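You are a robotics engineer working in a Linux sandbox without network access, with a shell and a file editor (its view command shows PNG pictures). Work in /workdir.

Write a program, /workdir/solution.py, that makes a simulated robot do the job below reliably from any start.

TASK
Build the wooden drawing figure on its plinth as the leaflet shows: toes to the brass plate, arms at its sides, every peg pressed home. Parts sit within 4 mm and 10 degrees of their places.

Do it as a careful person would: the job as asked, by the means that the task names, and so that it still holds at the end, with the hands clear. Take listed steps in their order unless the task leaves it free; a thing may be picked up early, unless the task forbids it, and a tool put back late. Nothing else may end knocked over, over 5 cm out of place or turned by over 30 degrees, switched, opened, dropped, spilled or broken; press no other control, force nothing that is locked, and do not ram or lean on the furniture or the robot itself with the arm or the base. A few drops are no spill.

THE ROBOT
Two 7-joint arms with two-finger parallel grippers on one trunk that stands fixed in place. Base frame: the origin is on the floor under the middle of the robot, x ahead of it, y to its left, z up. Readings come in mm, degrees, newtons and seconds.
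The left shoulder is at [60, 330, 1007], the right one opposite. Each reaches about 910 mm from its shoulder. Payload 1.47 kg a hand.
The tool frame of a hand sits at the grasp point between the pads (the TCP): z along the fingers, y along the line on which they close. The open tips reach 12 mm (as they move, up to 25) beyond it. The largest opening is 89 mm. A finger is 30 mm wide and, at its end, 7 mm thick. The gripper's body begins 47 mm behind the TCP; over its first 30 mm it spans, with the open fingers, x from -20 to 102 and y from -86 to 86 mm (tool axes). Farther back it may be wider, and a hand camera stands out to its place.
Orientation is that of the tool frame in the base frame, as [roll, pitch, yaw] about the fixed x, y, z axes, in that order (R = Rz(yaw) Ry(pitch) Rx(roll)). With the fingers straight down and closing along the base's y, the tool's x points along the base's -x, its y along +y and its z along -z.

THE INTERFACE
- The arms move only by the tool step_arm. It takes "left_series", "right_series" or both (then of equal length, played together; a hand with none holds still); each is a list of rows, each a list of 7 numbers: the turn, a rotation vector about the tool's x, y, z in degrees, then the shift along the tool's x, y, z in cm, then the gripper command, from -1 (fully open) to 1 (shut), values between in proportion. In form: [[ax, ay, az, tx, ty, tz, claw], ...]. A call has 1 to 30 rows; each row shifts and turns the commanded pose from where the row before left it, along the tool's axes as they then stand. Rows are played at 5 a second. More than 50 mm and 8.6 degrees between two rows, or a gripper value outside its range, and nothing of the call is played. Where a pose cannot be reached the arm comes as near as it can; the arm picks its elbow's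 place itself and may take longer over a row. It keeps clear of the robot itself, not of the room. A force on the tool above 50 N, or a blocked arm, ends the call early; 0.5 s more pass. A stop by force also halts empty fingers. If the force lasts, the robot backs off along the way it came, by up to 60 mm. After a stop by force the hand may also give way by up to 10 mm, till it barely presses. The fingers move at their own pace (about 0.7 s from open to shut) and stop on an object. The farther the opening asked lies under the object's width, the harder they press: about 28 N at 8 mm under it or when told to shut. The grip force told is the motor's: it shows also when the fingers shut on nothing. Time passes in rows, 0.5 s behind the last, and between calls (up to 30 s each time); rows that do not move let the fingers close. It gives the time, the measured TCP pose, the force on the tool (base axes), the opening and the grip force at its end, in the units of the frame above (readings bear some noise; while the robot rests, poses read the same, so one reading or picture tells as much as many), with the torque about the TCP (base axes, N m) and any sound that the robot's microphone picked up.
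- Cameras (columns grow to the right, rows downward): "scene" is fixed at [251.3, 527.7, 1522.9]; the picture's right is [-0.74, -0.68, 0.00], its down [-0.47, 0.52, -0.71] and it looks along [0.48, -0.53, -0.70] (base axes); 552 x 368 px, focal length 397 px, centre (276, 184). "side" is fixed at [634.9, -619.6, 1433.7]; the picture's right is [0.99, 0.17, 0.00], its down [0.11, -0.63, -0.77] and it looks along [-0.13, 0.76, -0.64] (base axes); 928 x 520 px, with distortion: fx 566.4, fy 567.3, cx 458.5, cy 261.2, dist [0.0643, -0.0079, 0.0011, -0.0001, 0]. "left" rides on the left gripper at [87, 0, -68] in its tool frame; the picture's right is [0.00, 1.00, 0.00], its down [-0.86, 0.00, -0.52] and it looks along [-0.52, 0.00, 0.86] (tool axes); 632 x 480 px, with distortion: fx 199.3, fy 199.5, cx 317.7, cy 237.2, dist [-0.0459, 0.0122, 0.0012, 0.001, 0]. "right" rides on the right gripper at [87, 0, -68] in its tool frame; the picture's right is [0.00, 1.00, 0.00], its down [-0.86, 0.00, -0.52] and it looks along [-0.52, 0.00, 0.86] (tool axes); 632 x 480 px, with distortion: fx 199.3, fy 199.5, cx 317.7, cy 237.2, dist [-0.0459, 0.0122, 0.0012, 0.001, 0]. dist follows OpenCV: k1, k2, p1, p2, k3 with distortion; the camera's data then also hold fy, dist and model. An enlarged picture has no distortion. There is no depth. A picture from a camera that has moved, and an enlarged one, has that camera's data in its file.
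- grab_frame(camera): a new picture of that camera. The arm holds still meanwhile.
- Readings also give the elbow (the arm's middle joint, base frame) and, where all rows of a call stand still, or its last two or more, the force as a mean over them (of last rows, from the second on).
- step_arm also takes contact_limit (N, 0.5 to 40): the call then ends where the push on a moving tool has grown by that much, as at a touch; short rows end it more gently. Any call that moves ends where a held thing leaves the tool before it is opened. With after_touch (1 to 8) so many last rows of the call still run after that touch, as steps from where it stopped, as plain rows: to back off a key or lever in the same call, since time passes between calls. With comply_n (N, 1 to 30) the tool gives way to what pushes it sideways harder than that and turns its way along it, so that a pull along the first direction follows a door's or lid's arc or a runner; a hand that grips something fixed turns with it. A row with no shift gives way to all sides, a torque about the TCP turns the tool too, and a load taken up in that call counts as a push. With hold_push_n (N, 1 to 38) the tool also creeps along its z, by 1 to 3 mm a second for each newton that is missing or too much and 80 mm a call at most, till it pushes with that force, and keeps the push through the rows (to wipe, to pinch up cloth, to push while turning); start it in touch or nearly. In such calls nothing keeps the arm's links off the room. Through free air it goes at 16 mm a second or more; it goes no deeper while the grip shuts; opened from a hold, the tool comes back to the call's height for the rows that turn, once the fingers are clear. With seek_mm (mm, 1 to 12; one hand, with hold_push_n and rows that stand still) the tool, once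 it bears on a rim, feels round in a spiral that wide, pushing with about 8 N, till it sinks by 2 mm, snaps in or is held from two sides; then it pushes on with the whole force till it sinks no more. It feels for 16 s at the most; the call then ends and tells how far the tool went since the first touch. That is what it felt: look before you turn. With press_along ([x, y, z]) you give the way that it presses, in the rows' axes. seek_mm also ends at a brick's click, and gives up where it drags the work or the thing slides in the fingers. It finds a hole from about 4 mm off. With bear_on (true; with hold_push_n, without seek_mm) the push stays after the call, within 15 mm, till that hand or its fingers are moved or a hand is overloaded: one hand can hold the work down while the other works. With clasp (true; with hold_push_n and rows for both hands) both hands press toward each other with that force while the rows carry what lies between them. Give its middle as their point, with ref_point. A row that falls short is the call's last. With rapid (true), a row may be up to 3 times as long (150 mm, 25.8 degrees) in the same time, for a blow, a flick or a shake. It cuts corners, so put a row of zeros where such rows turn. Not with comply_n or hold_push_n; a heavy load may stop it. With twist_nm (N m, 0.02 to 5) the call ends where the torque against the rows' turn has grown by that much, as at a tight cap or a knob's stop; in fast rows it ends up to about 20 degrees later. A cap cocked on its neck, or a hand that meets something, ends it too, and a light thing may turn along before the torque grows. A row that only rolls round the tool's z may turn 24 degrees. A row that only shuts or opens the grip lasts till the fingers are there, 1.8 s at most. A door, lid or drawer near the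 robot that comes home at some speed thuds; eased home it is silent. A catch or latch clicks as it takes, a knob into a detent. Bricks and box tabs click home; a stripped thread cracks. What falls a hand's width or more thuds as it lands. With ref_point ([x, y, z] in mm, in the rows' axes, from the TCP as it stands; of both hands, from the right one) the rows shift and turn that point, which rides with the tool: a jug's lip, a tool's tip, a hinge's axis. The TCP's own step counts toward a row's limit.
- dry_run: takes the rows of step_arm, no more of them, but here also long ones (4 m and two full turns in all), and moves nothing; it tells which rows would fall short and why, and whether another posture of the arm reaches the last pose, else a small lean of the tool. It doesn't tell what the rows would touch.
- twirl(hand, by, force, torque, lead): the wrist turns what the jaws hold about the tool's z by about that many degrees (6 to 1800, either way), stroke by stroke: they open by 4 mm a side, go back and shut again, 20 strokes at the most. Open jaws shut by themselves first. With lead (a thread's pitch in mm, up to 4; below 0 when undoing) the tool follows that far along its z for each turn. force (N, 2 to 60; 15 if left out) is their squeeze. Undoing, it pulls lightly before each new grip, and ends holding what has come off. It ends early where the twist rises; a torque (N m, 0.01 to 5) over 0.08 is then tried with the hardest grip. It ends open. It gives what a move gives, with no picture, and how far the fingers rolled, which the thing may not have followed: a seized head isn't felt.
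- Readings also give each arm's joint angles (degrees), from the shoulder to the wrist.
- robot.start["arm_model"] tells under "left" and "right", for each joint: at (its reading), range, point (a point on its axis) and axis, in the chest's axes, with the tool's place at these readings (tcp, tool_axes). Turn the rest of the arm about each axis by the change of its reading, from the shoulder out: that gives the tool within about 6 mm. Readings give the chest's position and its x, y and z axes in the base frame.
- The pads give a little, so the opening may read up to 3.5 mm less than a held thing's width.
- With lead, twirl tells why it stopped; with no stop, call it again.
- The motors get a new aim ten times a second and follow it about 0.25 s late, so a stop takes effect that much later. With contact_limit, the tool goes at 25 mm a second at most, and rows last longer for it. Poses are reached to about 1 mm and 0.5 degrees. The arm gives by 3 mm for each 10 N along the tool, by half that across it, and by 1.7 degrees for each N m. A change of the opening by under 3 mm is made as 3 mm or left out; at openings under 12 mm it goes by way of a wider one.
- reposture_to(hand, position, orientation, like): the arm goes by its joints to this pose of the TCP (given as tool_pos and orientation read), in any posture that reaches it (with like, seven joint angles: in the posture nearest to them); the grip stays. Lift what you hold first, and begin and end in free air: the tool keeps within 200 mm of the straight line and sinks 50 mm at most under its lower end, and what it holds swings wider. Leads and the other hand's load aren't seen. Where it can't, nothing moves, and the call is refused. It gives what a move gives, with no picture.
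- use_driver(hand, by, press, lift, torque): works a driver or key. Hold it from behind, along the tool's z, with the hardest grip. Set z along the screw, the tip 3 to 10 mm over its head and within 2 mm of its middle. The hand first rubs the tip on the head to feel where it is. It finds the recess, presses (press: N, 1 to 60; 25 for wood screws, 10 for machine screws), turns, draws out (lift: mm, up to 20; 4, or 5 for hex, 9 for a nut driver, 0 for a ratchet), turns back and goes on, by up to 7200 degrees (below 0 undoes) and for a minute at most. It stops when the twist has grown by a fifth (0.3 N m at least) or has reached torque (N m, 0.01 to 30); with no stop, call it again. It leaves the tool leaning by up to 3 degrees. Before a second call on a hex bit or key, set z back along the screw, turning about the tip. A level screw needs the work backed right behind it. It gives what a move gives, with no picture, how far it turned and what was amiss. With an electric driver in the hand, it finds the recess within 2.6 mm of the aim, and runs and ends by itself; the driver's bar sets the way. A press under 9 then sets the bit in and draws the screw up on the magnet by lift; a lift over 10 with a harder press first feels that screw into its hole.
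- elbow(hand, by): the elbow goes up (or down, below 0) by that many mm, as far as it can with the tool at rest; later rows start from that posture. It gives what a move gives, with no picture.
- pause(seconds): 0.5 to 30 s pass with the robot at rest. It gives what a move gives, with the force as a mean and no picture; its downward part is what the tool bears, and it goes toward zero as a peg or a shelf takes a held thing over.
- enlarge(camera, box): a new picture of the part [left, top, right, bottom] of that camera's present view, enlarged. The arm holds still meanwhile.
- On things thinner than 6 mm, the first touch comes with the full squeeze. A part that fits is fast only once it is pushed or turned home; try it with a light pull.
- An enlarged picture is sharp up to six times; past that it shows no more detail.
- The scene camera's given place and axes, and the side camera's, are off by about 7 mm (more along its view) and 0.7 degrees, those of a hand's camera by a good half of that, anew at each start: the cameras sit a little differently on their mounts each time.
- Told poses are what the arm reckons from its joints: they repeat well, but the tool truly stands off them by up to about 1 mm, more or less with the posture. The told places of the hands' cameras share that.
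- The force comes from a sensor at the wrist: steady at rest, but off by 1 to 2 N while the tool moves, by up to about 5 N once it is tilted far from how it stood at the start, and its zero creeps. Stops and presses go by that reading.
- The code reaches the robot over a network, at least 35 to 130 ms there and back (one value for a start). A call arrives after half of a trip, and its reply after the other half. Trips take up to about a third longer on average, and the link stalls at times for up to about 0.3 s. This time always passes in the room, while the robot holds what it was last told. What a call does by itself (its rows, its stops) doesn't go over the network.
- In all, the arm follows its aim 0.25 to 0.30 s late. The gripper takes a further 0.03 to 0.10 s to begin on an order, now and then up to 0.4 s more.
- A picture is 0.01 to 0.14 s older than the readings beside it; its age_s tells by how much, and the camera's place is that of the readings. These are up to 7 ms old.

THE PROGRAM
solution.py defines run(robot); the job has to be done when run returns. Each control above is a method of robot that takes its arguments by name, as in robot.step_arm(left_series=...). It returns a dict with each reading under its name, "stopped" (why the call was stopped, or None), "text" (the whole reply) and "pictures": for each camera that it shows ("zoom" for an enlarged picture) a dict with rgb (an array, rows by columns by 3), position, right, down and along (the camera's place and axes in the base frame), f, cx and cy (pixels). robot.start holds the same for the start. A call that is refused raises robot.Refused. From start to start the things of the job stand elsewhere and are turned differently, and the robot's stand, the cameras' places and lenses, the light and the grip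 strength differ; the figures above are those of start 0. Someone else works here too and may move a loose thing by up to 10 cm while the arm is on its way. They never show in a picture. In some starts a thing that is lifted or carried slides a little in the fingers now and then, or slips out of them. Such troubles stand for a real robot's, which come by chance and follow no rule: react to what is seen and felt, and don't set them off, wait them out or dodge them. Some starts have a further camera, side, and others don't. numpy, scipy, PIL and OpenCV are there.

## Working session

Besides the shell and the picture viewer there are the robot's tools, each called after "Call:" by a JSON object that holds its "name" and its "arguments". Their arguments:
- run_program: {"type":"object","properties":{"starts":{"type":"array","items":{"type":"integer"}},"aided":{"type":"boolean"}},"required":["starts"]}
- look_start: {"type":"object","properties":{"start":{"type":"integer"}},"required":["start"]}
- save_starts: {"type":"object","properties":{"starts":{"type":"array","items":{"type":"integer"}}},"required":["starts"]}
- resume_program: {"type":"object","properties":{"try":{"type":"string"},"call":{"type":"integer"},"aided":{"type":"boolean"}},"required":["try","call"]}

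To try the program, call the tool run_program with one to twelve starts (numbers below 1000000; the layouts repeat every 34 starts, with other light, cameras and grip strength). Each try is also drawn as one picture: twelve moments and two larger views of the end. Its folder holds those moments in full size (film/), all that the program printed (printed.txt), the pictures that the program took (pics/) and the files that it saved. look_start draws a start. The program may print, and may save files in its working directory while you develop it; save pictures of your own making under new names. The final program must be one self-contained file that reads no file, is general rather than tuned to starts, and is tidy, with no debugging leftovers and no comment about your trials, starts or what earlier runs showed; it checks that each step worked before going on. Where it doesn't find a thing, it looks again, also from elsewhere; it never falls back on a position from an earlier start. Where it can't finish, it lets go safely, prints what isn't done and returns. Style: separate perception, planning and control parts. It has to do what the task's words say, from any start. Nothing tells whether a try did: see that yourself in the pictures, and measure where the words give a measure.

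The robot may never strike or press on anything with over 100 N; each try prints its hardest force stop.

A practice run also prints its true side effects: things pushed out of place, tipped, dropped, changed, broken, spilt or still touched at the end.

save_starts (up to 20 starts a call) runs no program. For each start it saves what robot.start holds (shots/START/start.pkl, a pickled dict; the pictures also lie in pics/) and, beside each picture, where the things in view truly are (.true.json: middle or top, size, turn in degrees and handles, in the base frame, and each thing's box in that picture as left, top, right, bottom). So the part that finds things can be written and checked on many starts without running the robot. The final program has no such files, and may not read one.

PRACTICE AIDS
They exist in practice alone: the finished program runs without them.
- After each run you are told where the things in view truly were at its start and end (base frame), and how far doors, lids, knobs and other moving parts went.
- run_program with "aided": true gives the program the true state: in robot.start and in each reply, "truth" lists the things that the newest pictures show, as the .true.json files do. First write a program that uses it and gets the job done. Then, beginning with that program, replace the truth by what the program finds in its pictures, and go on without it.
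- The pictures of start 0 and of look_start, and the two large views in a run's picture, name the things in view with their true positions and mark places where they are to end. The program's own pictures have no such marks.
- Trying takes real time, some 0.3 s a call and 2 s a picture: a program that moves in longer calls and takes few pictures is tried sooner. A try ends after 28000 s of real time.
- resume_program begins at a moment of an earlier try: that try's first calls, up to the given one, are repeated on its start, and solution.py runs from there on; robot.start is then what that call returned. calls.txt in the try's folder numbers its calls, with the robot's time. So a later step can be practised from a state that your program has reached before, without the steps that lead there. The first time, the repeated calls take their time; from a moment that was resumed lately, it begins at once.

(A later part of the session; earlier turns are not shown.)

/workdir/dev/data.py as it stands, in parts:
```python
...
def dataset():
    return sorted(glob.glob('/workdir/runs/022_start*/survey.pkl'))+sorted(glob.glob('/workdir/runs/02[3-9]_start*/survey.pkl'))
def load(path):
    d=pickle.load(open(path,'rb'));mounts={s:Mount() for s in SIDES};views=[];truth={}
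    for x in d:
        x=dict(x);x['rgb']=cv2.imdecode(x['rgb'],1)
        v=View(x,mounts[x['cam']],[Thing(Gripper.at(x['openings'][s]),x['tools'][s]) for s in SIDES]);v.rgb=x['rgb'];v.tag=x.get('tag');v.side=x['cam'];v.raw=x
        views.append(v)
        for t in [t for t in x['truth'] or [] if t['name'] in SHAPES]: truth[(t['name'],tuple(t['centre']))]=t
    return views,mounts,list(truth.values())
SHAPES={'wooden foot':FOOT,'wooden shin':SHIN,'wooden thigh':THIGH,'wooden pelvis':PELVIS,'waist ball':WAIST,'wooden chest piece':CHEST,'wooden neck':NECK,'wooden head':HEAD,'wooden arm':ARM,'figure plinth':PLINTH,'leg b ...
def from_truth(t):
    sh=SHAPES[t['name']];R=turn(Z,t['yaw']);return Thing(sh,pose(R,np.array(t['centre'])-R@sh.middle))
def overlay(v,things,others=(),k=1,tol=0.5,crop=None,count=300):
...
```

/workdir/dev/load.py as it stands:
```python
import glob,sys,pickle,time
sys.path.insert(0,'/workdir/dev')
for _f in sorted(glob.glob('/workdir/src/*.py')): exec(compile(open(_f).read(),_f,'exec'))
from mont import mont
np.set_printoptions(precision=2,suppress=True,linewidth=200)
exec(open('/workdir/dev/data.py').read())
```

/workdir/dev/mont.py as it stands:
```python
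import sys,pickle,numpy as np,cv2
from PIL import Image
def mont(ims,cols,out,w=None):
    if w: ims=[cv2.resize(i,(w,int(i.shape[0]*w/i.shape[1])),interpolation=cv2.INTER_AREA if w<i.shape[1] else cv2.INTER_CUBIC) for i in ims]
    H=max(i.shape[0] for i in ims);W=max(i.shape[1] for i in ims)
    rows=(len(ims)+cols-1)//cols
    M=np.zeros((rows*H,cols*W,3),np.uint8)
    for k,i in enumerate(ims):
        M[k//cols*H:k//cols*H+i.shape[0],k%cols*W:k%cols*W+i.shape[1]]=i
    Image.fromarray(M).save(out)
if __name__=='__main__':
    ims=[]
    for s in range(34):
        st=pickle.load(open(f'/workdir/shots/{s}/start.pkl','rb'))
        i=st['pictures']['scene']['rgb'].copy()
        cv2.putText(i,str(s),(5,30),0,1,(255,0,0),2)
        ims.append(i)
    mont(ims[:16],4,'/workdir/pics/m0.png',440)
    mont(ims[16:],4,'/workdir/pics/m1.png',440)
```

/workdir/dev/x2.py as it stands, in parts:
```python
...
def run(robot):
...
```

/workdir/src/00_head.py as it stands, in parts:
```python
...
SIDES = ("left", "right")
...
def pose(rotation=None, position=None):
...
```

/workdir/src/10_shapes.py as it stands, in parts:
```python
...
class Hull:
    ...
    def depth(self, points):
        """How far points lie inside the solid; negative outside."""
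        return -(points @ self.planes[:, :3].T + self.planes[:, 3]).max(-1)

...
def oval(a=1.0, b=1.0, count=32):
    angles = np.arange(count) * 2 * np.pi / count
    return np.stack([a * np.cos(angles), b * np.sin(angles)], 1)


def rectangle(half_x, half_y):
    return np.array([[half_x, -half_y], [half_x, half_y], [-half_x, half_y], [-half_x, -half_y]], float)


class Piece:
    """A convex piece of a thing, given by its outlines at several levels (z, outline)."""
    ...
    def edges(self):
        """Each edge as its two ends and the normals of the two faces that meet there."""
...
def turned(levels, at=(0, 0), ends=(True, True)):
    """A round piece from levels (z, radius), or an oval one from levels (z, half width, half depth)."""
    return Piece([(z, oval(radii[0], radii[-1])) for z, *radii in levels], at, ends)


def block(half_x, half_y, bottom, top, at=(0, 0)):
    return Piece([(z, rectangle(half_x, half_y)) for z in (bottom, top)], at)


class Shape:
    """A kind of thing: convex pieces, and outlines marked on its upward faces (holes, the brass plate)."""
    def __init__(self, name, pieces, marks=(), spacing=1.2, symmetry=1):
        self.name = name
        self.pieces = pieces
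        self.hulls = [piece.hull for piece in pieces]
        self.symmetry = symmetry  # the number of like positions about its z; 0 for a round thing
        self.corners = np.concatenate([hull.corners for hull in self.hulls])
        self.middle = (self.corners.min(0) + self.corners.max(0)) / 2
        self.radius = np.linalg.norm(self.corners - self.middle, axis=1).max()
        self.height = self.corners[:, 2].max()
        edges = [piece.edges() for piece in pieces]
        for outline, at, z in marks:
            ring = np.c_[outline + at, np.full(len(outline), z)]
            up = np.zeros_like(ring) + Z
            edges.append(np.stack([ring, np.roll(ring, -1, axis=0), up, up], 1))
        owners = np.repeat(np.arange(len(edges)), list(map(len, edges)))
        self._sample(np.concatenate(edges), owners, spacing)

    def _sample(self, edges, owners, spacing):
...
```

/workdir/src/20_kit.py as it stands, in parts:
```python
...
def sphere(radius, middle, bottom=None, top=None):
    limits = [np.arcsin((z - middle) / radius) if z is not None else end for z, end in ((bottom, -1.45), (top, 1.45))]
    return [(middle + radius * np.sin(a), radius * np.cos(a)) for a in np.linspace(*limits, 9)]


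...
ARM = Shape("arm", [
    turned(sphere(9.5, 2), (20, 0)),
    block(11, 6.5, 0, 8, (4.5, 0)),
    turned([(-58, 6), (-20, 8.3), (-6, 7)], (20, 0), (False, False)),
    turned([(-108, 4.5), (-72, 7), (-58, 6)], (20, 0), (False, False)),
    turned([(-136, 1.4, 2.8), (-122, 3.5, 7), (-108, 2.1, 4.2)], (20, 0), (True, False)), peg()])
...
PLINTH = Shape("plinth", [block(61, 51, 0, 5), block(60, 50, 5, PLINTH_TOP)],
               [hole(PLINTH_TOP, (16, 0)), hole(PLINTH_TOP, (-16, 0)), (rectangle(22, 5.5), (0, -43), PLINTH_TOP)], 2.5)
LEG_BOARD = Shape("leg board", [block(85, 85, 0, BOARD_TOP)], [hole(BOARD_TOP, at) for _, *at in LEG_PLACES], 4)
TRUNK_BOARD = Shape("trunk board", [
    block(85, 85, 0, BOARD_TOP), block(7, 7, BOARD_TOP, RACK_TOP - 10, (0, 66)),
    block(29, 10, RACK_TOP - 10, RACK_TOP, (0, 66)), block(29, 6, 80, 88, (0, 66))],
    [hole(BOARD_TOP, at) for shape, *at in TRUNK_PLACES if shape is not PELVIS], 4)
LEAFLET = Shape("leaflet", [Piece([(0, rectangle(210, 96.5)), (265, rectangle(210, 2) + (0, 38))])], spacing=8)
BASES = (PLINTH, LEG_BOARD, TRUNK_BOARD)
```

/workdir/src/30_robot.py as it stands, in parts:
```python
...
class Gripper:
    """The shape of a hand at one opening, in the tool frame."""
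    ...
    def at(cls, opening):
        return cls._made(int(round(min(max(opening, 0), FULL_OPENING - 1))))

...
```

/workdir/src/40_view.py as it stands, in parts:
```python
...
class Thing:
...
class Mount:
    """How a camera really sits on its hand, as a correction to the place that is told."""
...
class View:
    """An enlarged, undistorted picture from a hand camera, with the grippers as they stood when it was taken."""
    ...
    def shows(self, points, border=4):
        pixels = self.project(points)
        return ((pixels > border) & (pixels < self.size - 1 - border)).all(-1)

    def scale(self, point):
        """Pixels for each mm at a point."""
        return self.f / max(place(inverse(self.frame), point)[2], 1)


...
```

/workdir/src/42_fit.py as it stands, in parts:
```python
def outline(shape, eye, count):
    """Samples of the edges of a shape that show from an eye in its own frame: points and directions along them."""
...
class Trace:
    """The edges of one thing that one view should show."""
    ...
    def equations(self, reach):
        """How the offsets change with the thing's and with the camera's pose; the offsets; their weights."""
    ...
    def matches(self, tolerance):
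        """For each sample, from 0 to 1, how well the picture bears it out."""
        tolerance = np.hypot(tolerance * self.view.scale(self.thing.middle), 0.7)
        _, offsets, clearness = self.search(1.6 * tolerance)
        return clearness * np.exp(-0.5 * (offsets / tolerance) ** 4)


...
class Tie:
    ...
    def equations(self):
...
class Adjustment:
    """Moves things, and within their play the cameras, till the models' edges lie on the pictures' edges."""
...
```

View /workdir/pics/a.png

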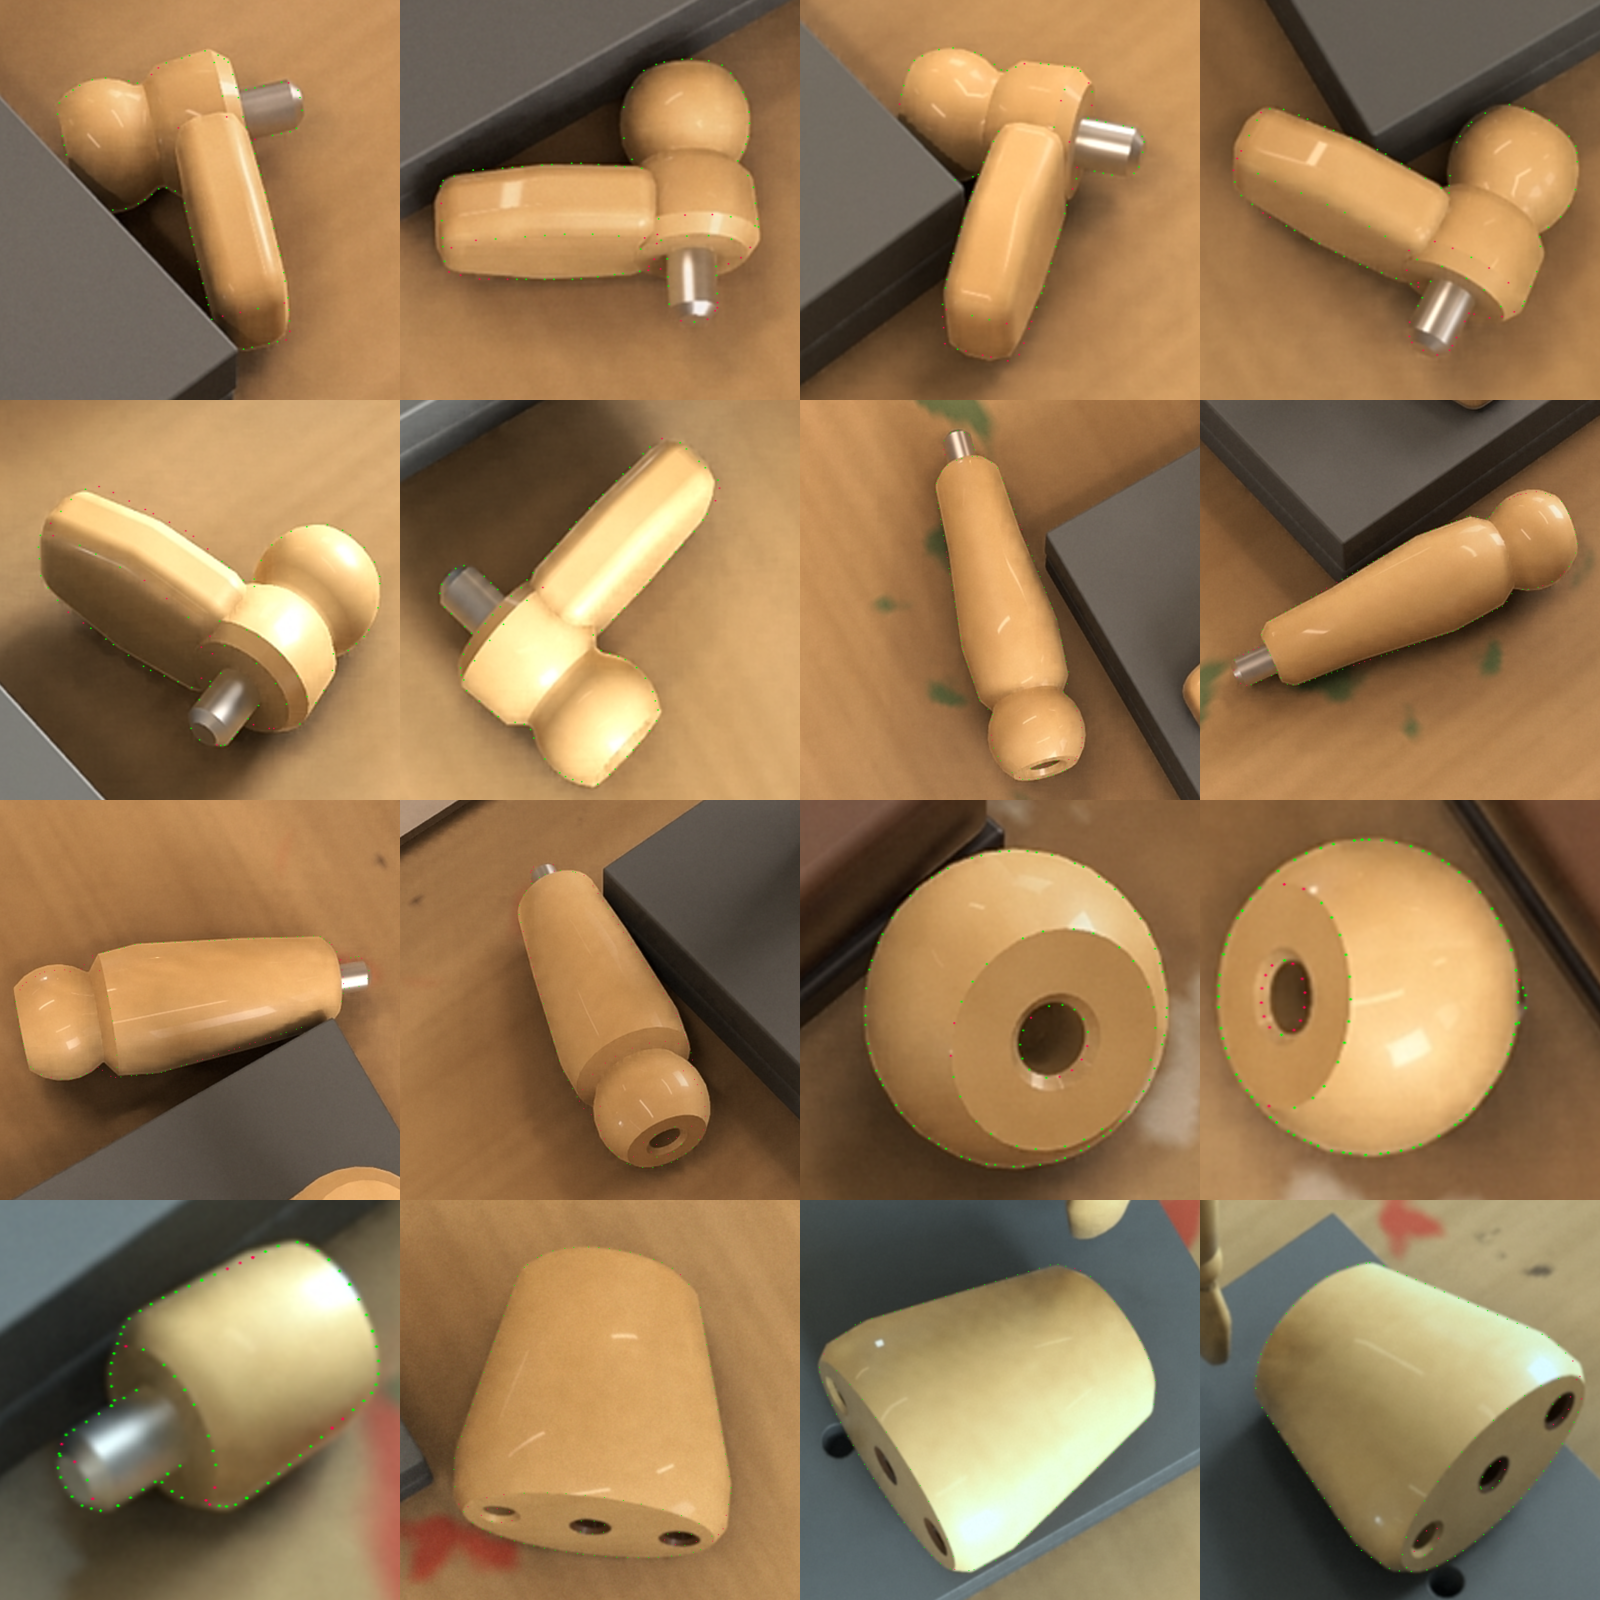

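```bash
cd /workdir; cat > dev/calib.py <<'E'
exec(open('dev/load.py').read())
from scipy.spatial import cKDTree
def calibrate(build,params,groups,rounds=8,sig=0.7,label=''):
    """groups: list of (pose, view, others, play)"""
    names=list(params);x0=np.array([params[n] for n in names],float);x=x0.copy()
    poses=[g[0].copy() for g in groups]
    for r in range(rounds):
        sh=build(dict(zip(names,x)));tree=cKDTree(sh.points);D=[]
        for k in range(len(x)):
            for e in (1e-4,-1e-4):
                y=x.copy();y[k]+=e;s2=build(dict(zip(names,y)))
                if len(s2.points)==len(sh.points): D.append((s2.points-sh.points)/e);break
            else: D.append(np.zeros_like(sh.points))
        D=np.array(D);A=np.eye(len(x))/sig**2;b=(x0-x)/sig**2;ag=[]
        reach=[2,1.5,1.2,1,1,.8,.8,.8,.8,.8,.8,.8][r]
        for i,(T,v,others,play) in enumerate(groups):
            t=Thing(sh,poses[i]);tie=Tie(t,T,play);Adjustment([t],[v],others,[tie]).run((max(reach,1.5),reach,reach));poses[i]=t.pose
            tr=Trace(t,v,others,400)
            if len(tr)<10: continue
            Jt,_,off,w=tr.equations(reach);ag.append(tr.matches(.3).mean())
            idx=tree.query(tr.points)[1];Jp=np.einsum('kni,ni->nk',D[:,idx],Jt[:,:3]@t.pose[:3,:3])
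            (blk,),er=tie.equations();H=Jt.T@(Jt*w[:,None])+blk[1].T@blk[1];B=Jt.T@(Jp*w[:,None]);g=Jt.T@(w*off)+blk[1].T@er
            A+=Jp.T@(Jp*w[:,None])-B.T@np.linalg.solve(H,B);b+=Jp.T@(w*off)-B.T@np.linalg.solve(H,g)
        x=x+np.linalg.solve(A,b)
        if r==0: a0=np.mean(ag)
    print(label,len(groups),'agree %.2f->%.2f'%(a0,np.mean(ag)),' '.join('%s=%.2f'%(n,v) for n,v in zip(names,x)))
    return build(dict(zip(names,x))),poses
def prepared(p):
    views,mounts,truth=load(p)
    things=[from_truth(t) for t in truth if t['tilt']<3]
    sv=[v for v in views if v.tag=='survey'];cv=[v for v in views if v.tag=='close']
    fix=[t for t in things if t.shape in(PLINTH,LEG_BOARD,TRUNK_BOARD,LEAFLET)]
    ties=[Tie(t,t.pose.copy(),(50,50,.3,.05,.05,20)) for t in fix]
    Adjustment(fix,sv,things,ties,mounts=mounts.values()).run((10,8,6,4,3,2))
    Adjustment(things,sv,[],ties,mounts=mounts.values(),loose_views=sv).run()
    return views,sv,cv,things,mounts,truth
def hl(p,z,at=(0,0)): return (oval(p['hr'],p['hr'],16),at,z-p['hd'])
def bevel(outline,z0,z1,r):
    c=outline.mean(0);half=np.abs(outline-c).max(0)
    ins=lambda d:c+(outline-c)*(half-d)/half
    return Piece([(z0,ins(r)),(z0+.42*r,ins(.27*r)),(z0+r+.3*r,outline),(z1-1.3*r,outline),(z1-.42*r,ins(.27*r)),(z1,ins(r))])
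E
cat > dev/c1.py <<'E'
exec(open('dev/calib.py').read())
res=pickle.load(open('dev/lying.pkl','rb'));G={}
for p in dataset():
    views,sv,cv,things,mounts,truth=prepared(p)
    ly=[Thing(SHAPES[n],T) for n,T in res[p]]
    for t in ly+things:
        if t.shape in BASES+(LEAFLET,): continue
        for v in cv:
            if v.shows(t.middle,30) and v.scale(t.middle)>2: G.setdefault(t.shape.name,[]).append((t.pose,v,[o for o in things+ly if o is not t],(1,1,1,3,3,3)))
    for v in views: v.rgb=v.raw=v.colours=None
    del views,sv
H=dict(hr=3.3,hd=.6)
def pg(p,at=(0,0)): return turned([(-8,p['p0']),(-8+p['p1'],p['p2']),(0,p['p2'])],at,(True,False))
P=dict(p0=2,p1=1.1,p2=3)
def foot(p):
    o=np.array([(p['a0'],-4.5),(p['a1'],-p['b1']),(p['a2'],-p['b2']),(p['a3'],-p['b3'])]);o=np.r_[o[::-1],o*[-1,1]]
    return Shape('foot',[turned([(0,p['r0']),(p['z1'],p['r1']),(p['z2'],p['r2']),(p['z3'],p['r3'])],ends=(True,False)),turned(sphere(p['R'],p['zc'],p['z3'],22),ends=(False,True)),bevel(o,p['t0'],p['t1'],p['bv']),pg(p)],[hl(p,22)])
calibrate(foot,dict(r0=6.8,z1=2,r1=8.5,z2=8.5,r2=7.8,z3=11,r3=6.1,R=8,zc=16.3,a0=6,a1=9,b1=16,a2=7.5,b2=27,a3=4,b3=30,t0=0,t1=8.5,bv=1.2,**P,**H),G['foot'],label='foot')
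def limb(h):
    return lambda p:Shape('l',[turned([(0,p['r0']),(p['z1'],p['r1']),(p['z2'],p['r2']),(p['z3'],p['r3']),(p['z4'],p['r4'])],ends=(True,False)),turned(sphere(p['R'],p['zc'],p['z4'],h),ends=(False,True)),pg(p)],[hl(p,h)],symmetry=0)
calibrate(limb(64),dict(r0=5.5,z1=2,r1=6.7,z2=35,r2=9.8,z3=48,r3=8.6,z4=51,r4=6.8,R=9,zc=57,**P,**H),G['shin'],label='shin',sig=1.5)
calibrate(limb(66),dict(r0=7,z1=2,r1=8.5,z2=40,r2=12.8,z3=49,r3=12,z4=52,r4=9,R=11,zc=58.5,**P,**H),G['thigh'],label='thigh',sig=1.5)
calibrate(lambda p:Shape('b',[turned(sphere(p['R'],p['zc'],0,p['top'])),pg(p)],[hl(p,p['top'])],symmetry=0),dict(R=14,zc=10,top=20,**P,**H),G['waist ball'],label='ball')
calibrate(lambda p:Shape('n',[turned([(0,p['r0']),(p['z1'],p['r1']),(p['z2'],p['r2']),(15,p['r3'])]),pg(p)],[hl(p,15)],symmetry=0),dict(r0=6,z1=2,r1=7.4,z2=12,r2=6.6,r3=6,**P,**H),G['neck'],label='neck')
def chest(p):
    L=[(0,p['r0']),(p['z1'],p['r1']),(p['z2'],p['r2']),(p['z3'],p['r3']),(p['z4'],p['r4']),(54,p['r5'])]
    return Shape('c',[turned([(z,r,r*p['k']/20) for z,r in L])],[hl(p,54),hl(p,54,(p['hx'],0)),hl(p,54,(-p['hx'],0))],symmetry=2)
calibrate(chest,dict(r0=16,z1=3,r1=18.7,z2=24,r2=23.4,z3=44,r3=27.5,z4=51,r4=26.4,r5=24.2,k=12,hx=18,**H),G['chest'],label='chest',sig=1.5)
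print({k:len(v) for k,v in G.items()})
E
time python3 dev/c1.py; ls runs/004_start11/*.pkl runs/005_start11/*.pkl runs/006_start14/*.pkl runs/016_start*/*.pkl | tr '\n' ' '
```

```text
foot 23 agree 0.66->0.79 r0=7.25 z1=1.97 r1=8.65 z2=8.97 r2=8.16 z3=11.07 r3=6.18 R=8.06 zc=16.88 a0=7.39 a1=9.04 b1=16.80 a2=6.61 b2=27.71 a3=4.59 b3=30.42 t0=0.42 t1=8.65 bv=0.74 p0=1.80 p1=1.18 p2=2.96 hr=3.30 hd=0.60
shin 30 agree 0.64->0.88 r0=5.30 z1=1.24 r1=6.28 z2=36.90 r2=9.82 z3=46.98 r3=9.09 z4=50.89 r4=6.41 R=9.56 zc=56.92 p0=1.63 p1=0.77 p2=2.90 hr=3.30 hd=0.60
thigh 21 agree 0.60->0.93 r0=7.06 z1=2.30 r1=9.32 z2=39.16 r2=13.14 z3=48.00 r3=12.29 z4=51.02 r4=8.43 R=11.56 zc=57.95 p0=-0.37 p1=1.05 p2=2.95 hr=3.30 hd=0.60
ball 10 agree 0.87->0.91 R=14.09 zc=10.06 top=20.14 p0=1.82 p1=1.16 p2=2.99 hr=3.30 hd=0.60
neck 5 agree 0.67->0.78 r0=6.08 z1=2.02 r1=7.51 z2=12.02 r2=7.03 r3=6.43 p0=1.78 p1=1.19 p2=3.02 hr=3.30 hd=0.60
chest 12 agree 0.83->0.95 r0=15.23 z1=2.94 r1=18.63 z2=23.70 r2=23.56 z3=42.10 r3=27.67 z4=50.94 r4=27.34 r5=25.11 k=12.15 hx=18.00 hr=3.30 hd=0.60
{'shin': 30, 'foot': 23, 'thigh': 21, 'waist ball': 10, 'chest': 12, 'arm': 3, 'neck': 5, 'head': 1}
runs/004_start11/L0.pkl runs/004_start11/L1.pkl runs/004_start11/L2.pkl runs/004_start11/L3.pkl runs/004_start11/R0.pkl runs/004_start11/R1.pkl runs/004_start11/R2.pkl runs/004_start11/R3.pkl runs/005_start11/ball0.pkl runs/005_start11/ball1.pkl runs/005_start11/ball2.pkl runs/005_start11/chest0.pkl runs/005_start11/chest1.pkl runs/005_start11/chest2.pkl runs/005_start11/g180_0.pkl runs/005_start11/g180_20.pkl runs/005_start11/g180_40.pkl runs/005_start11/g180_60.pkl runs/005_start11/g180_88.pkl runs/005_start11/g90_0.pkl runs/005_start11/g90_20.pkl runs/005_start11/g90_40.pkl runs/005_start11/g90_60.pkl runs/005_start11/g90_88.pkl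 runs/005_start11/gw180_0.pkl runs/005_start11/gw180_88.pkl runs/005_start11/gw90_0.pkl runs/005_start11/gw90_88.pkl runs/005_start11/gz180_0.pkl runs/005_start11/gz180_20.pkl runs/005_start11/gz180_40.pkl runs/005_start11/gz180_60.pkl runs/005_start11/gz180_88.pkl runs/005_start11/gz90_0.pkl runs/005_start11/gz90_20.pkl runs/005_start11/gz90_40.pkl runs/005_start11/gz90_60.pkl runs/005_start11/gz90_88.pkl runs/005_start11/head0.pkl runs/005_start11/head1.pkl runs/005_start11/head2.pkl runs/005_start11/neck0.pkl runs/005_start11/neck1.pkl runs/005_start11/neck2.pkl runs/005_start11/own_0.pkl runs/005_start11/own_20.pkl runs/005_start11/own_40.pkl runs/005_start11/own_60.pkl runs/005_start11/own_88.pkl runs/005_start11/pelvis0.pkl runs/005_start11/pelvis1.pkl runs/005_start11/pelvis2.pkl runs/006_start14/arm0.pkl runs/006_start14/arm1.pkl runs/006_start14/arm2.pkl runs/006_start14/arm3.pkl runs/006_start14/armown.pkl runs/006_start14/chest0.pkl runs/006_start14/chest1.pkl runs/006_start14/chest2.pkl runs/006_start14/chest3.pkl runs/006_start14/chestown.pkl runs/006_start14/foot0.pkl runs/006_start14/foot1.pkl runs/006_start14/foot2.pkl runs/006_start14/foot3.pkl runs/006_start14/footown.pkl runs/006_start14/head0.pkl runs/006_start14/head1.pkl runs/006_start14/head2.pkl runs/006_start14/head3.pkl runs/006_start14/headown.pkl runs/006_start14/neck0.pkl runs/006_start14/neck1.pkl runs/006_start14/neck2.pkl runs/006_start14/neck3.pkl runs/006_start14/neckown.pkl runs/006_start14/pelvis0.pkl runs/006_start14/pelvis1.pkl runs/006_start14/pelvis2.pkl runs/006_start14/pelvis3.pkl runs/006_start14/pelvisown.pkl runs/006_start14/plinth1.pkl runs/006_start14/shin0.pkl runs/006_start14/shin1.pkl runs/006_start14/shin2.pkl runs/006_start14/shin3.pkl runs/006_start14/shinown.pkl runs/006_start14/thigh0.pkl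 runs/006_start14/thigh1.pkl runs/006_start14/thigh2.pkl runs/006_start14/thigh3.pkl runs/006_start14/thighown.pkl runs/006_start14/waist0.pkl runs/006_start14/waist1.pkl runs/006_start14/waist2.pkl runs/006_start14/waist3.pkl runs/006_start14/waistown.pkl runs/016_start116/fig.pkl runs/016_start116/rack0.pkl runs/016_start116/rack1.pkl runs/016_start116/rack2.pkl runs/016_start116/rack3.pkl runs/016_start82/fig.pkl runs/016_start82/rack0.pkl runs/016_start82/rack1.pkl runs/016_start82/rack2.pkl runs/016_start82/rack3.pkl 
real	0m38.570s
user	0m35.178s
sys	0m0.347s
```

```bash
cd /workdir; python3 - <<'E'
s=open('/workdir/src/10_shapes.py').read()
s=s.replace('''        edges = [piece.edges() for piece in pieces]
''','''        edges, owners = [piece.edges() for piece in pieces], list(range(len(pieces)))
''').replace('''axis=0), up, up], 1))
        owners = np.repeat(np.arange(len(edges)), list(map(len, edges)))
        self._sample(np.concatenate(edges), owners, spacing)''','''axis=0), up, up], 1))
            owners.append(np.argmax([hull.depth(ring).mean() for hull in self.hulls]))
        self._sample(np.concatenate(edges), np.repeat(owners, list(map(len, edges))), spacing)''')
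open('/workdir/src/10_shapes.py','w').write(s)
E
cat >> dev/calib.py <<'E'
def old(path):
    x=pickle.load(open(path,'rb'));v=View(x,Mount(),[Thing(Gripper.at(x['open'+s]),x['T'+s]) for s in SIDES]);v.rgb=x['rgb']
    return v,[from_truth(t) for t in x['truth'] or [] if t['name'] in SHAPES and t['tilt']<3]
E
python3 - <<'E'
exec(open('dev/calib.py').read())
ims=[]
for f in ['016_start116/rack0','016_start116/rack1','016_start116/rack3','006_start14/arm0','006_start14/arm2','006_start14/plinth1']:
    v,th=old('runs/%s.pkl'%f)
    ties=[Tie(t,t.pose.copy(),(.4,.4,.4,.3,.3,.5)) for t in th]
    Adjustment(th,[v],[],ties,mounts=[v.mount]).run((6,5,4,3,2,2,1,1,1))
    ims.append(overlay(v,th,(),1,.4,count=250))
mont(ims,3,'pics/a.png')
E
```

```text
(no output)
```

View /workdir/pics/a.png

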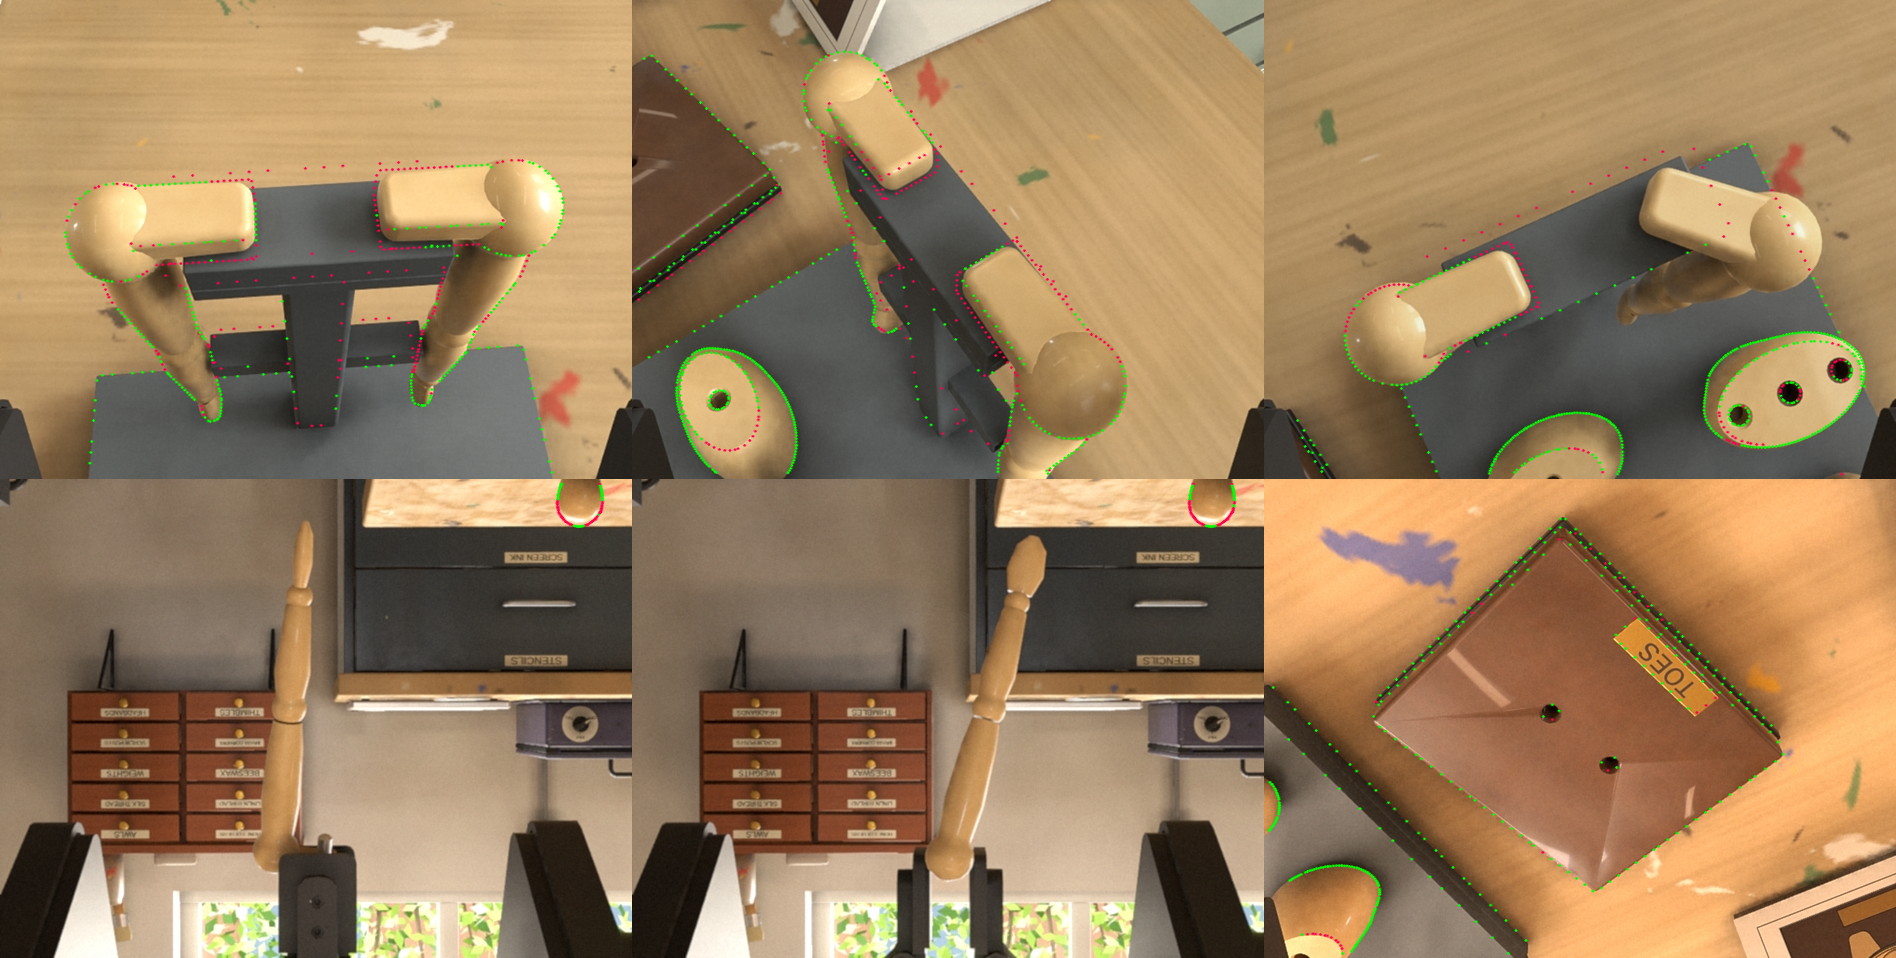

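```bash
cd /workdir; cat > dev/c2.py <<'E'
exec(open('dev/calib.py').read())
G={}
for p in dataset()[:7]:
    views,sv,cv,things,mounts,truth=prepared(p)
    for t in things:
        for v in sv+cv:
            if v.shows(t.middle,-60 if t.shape in BASES else -200 if t.shape is LEAFLET else 20) and (v.scale(t.middle)>1.1 or t.shape is LEAFLET): G.setdefault(t.shape.name,[]).append((t.pose,v,[o for o in things if o is not t],(.7,.7,.4,.3,.3,.5)))
    for v in views: v.rgb=v.raw=v.colours=None
for f in glob.glob('runs/016_start*/rack[012].pkl')+glob.glob('runs/005_start11/head*.pkl')+glob.glob('runs/005_start11/pelvis*.pkl')+glob.glob('runs/005_start11/neck*.pkl')+glob.glob('runs/005_start11/chest*.pkl')+['runs/006_start14/plinth1.pkl']:
    v,th=old(f)
    if not th: continue
    Adjustment(th,[v],[],[Tie(t,t.pose.copy(),(.4,.4,.4,.3,.3,.5)) for t in th],mounts=[v.mount]).run((6,5,4,3,2,2,1,1,1))
    for t in th:
        if v.shows(t.middle,-100 if t.shape in BASES+(ARM,) else 20) and v.scale(t.middle)>2: G.setdefault(t.shape.name,[]).extend([(t.pose,v,[o for o in th if o is not t],(1,1,1,1,1,1))]*2)
H=dict(hr=3.3,hd=.6)
def pg(at=(0,0)): return turned([(-8,1.8),(-6.85,3),(0,3)],at,(True,False))
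def arm(p):
    at=(p['x'],0)
    return Shape('a',[turned(sphere(p['R'],p['zc']),at),bevel(rectangle(p['tl']/2,p['tw'])+(p['tx']+p['tl']/2,0),0,p['th'],p['bv']),
      turned([(p['u0'],p['ur0']),(p['u1'],p['ur1']),(-6,p['ur2'])],at,(False,False)),turned([(p['f0'],p['fr0']),(p['f1'],p['fr1']),(p['u0'],p['fr2'])],at,(False,False)),
      turned([(p['h0'],p['ha0'],p['hb0']),(p['h1'],p['ha1'],p['hb1']),(p['f0'],p['ha2'],p['hb2'])],at,(True,False)),pg()])
calibrate(arm,dict(x=20,R=9.5,zc=2,tl=22,tw=6,tx=-6,th=8,bv=1.2,u0=-58,ur0=6,u1=-20,ur1=8.3,ur2=7,f0=-108,fr0=4.5,f1=-72,fr1=7,fr2=6,h0=-136,ha0=1.4,hb0=2.8,h1=-122,ha1=3.5,hb1=7,ha2=2.1,hb2=4.2),G['arm'],label='arm',sig=1.5)
def tb(p):
    return Shape('t',[block(p['w'],p['w'],0,p['top']),block(p['pw'],p['pd'],17,p['cb'],(0,p['py'])),block(p['cw'],p['cd'],p['cb'],p['ct'],(0,p['py'])),block(p['sw'],p['sd'],p['s0'],p['s1'],(0,p['py']))],[hl(p,p['top'],(-55,-58))],4)
calibrate(tb,dict(w=85,top=17,pw=7,pd=7,py=66,cw=27,cd=8,cb=151,ct=163,sw=30,sd=6,s0=76,s1=86,**H),G['trunk board'],label='trunk',sig=2)
calibrate(lambda p:Shape('l',[block(p['w'],p['d'],0,p['top'])],[hl(p,p['top'],at) for at in ((p['x'],p['y0']),(-p['x'],p['y0']),(p['x'],0),(-p['x'],0),(p['x'],p['y1']),(-p['x'],p['y1']))],4),dict(w=85,d=85,top=17,x=40,y0=-49,y1=55,**H),G['leg board'],label='leg')
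calibrate(lambda p:Shape('p',[block(p['w0'],p['d0'],0,p['h0']),bevel(rectangle(p['w'],p['d']),p['h0']-2,p['top'],p['bv'])],[hl(p,p['top'],(p['x'],0)),hl(p,p['top'],(-p['x'],0)),(rectangle(p['bw'],p['bd']),(0,p['by']),p['top']+.3)],2.5),dict(w0=61,d0=51,h0=4,w=60,d=50,top=18,bv=1,x=16,bw=22,bd=5.5,by=-43,**H),G['plinth'],label='plinth',sig=1)
def pel(p):
    L=[(0,p['r0']),(p['z1'],p['r1']),(p['z2'],p['r2']),(p['z3'],p['r3']),(34,p['r4'])]
    return Shape('c',[turned([(z,r,r*p['k']/20) for z,r in L]),pg((16,0)),pg((-16,0))],[hl(p,34)],symmetry=2)
calibrate(pel,dict(r0=23,z1=3,r1=27.7,z2=15,r2=27.1,z3=31,r3=21.6,r4=18.6,k=12.7,**H),G['pelvis'],label='pelvis',sig=1.5)
calibrate(lambda p:Shape('h',[turned([(0,p['a']),(5,p['b']),(10,p['b2']),(15,p['c']),(22,p['d']),(28,p['e']),(33,p['f']),(36,p['g']),(p['top'],.5)]),pg()],symmetry=0),dict(a=6,b=10,b2=12,c=13.3,d=14,e=13,f=9.5,g=5,top=37.3),G['head'],label='head')
calibrate(lambda p:Shape('n',[turned([(0,p['r0']),(p['z1'],p['r1']),(p['z2'],p['r2']),(15,p['r3'])]),pg()],[hl(p,15)],symmetry=0),dict(r0=6,z1=2,r1=7.5,z2=12,r2=7,r3=6.4,**H),G['neck'],label='neck')
calibrate(lambda p:Shape('f',[Piece([(0,np.array([(p['w'],p['y0']),(p['w'],p['y1']),(-p['w'],p['y1']),(-p['w'],p['y0'])])),(p['h'],rectangle(p['w'],2)+(0,p['yt']))])],spacing=8),dict(w=210,y0=-96.5,y1=96.5,h=265,yt=38),G['leaflet'],label='leaflet',sig=5)
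E
time python3 dev/c2.py; python3 dev/c1.py | grep -o '^[a-z]* \|hr.*' | tr '\n' ' '
```

```text
arm 64 agree 0.55->0.64 x=19.87 R=9.83 zc=1.18 tl=23.79 tw=6.86 tx=-6.74 th=8.43 bv=2.69 u0=-59.69 ur0=6.14 u1=-23.40 ur1=8.21 ur2=6.70 f0=-107.87 fr0=4.68 f1=-76.62 fr1=6.99 fr2=6.66 h0=-133.96 ha0=2.37 hb0=5.17 h1=-121.63 ha1=3.94 hb1=7.76 ha2=1.34 hb2=5.19
trunk 38 agree 0.67->0.72 w=85.38 top=15.49 pw=6.77 pd=7.83 py=66.27 cw=26.29 cd=8.68 cb=149.17 ct=162.02 sw=31.26 sd=6.71 s0=75.60 s1=84.05 hr=3.26 hd=0.04
leg 10 agree 0.86->0.87 w=85.21 d=85.16 top=16.30 x=40.14 y0=-48.13 y1=55.35 hr=3.29 hd=0.17
plinth 27 agree 0.72->0.76 w0=61.36 d0=51.12 h0=2.78 w=60.44 d=50.31 top=17.49 bv=0.98 x=16.15 bw=22.50 bd=5.74 by=-42.70 hr=3.17 hd=0.59
pelvis 22 agree 0.75->0.77 r0=23.00 z1=2.85 r1=27.91 z2=14.07 r2=27.37 z3=30.29 r3=21.63 r4=18.41 k=12.71 hr=3.09 hd=1.03
head 9 agree 0.94->0.94 a=6.00 b=10.00 b2=12.02 c=13.19 d=13.99 e=13.04 f=9.54 g=5.00 top=37.30
neck 4 agree 0.56->0.58 r0=6.00 z1=2.12 r1=7.52 z2=11.99 r2=7.06 r3=6.37 hr=3.11 hd=1.15
leaflet 31 agree 0.81->0.89 w=210.97 y0=-96.69 y1=95.49 h=252.29 yt=47.61
foot  hr=3.19 hd=1.03 shin  hr=2.93 hd=0.85 thigh  hr=3.11 hd=0.88 ball  hr=3.25 hd=0.97 neck  hr=3.30 hd=0.60 chest  hr=2.88 hd=0.70 
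real	0m54.784s
user	0m45.399s
sys	0m0.470s
```

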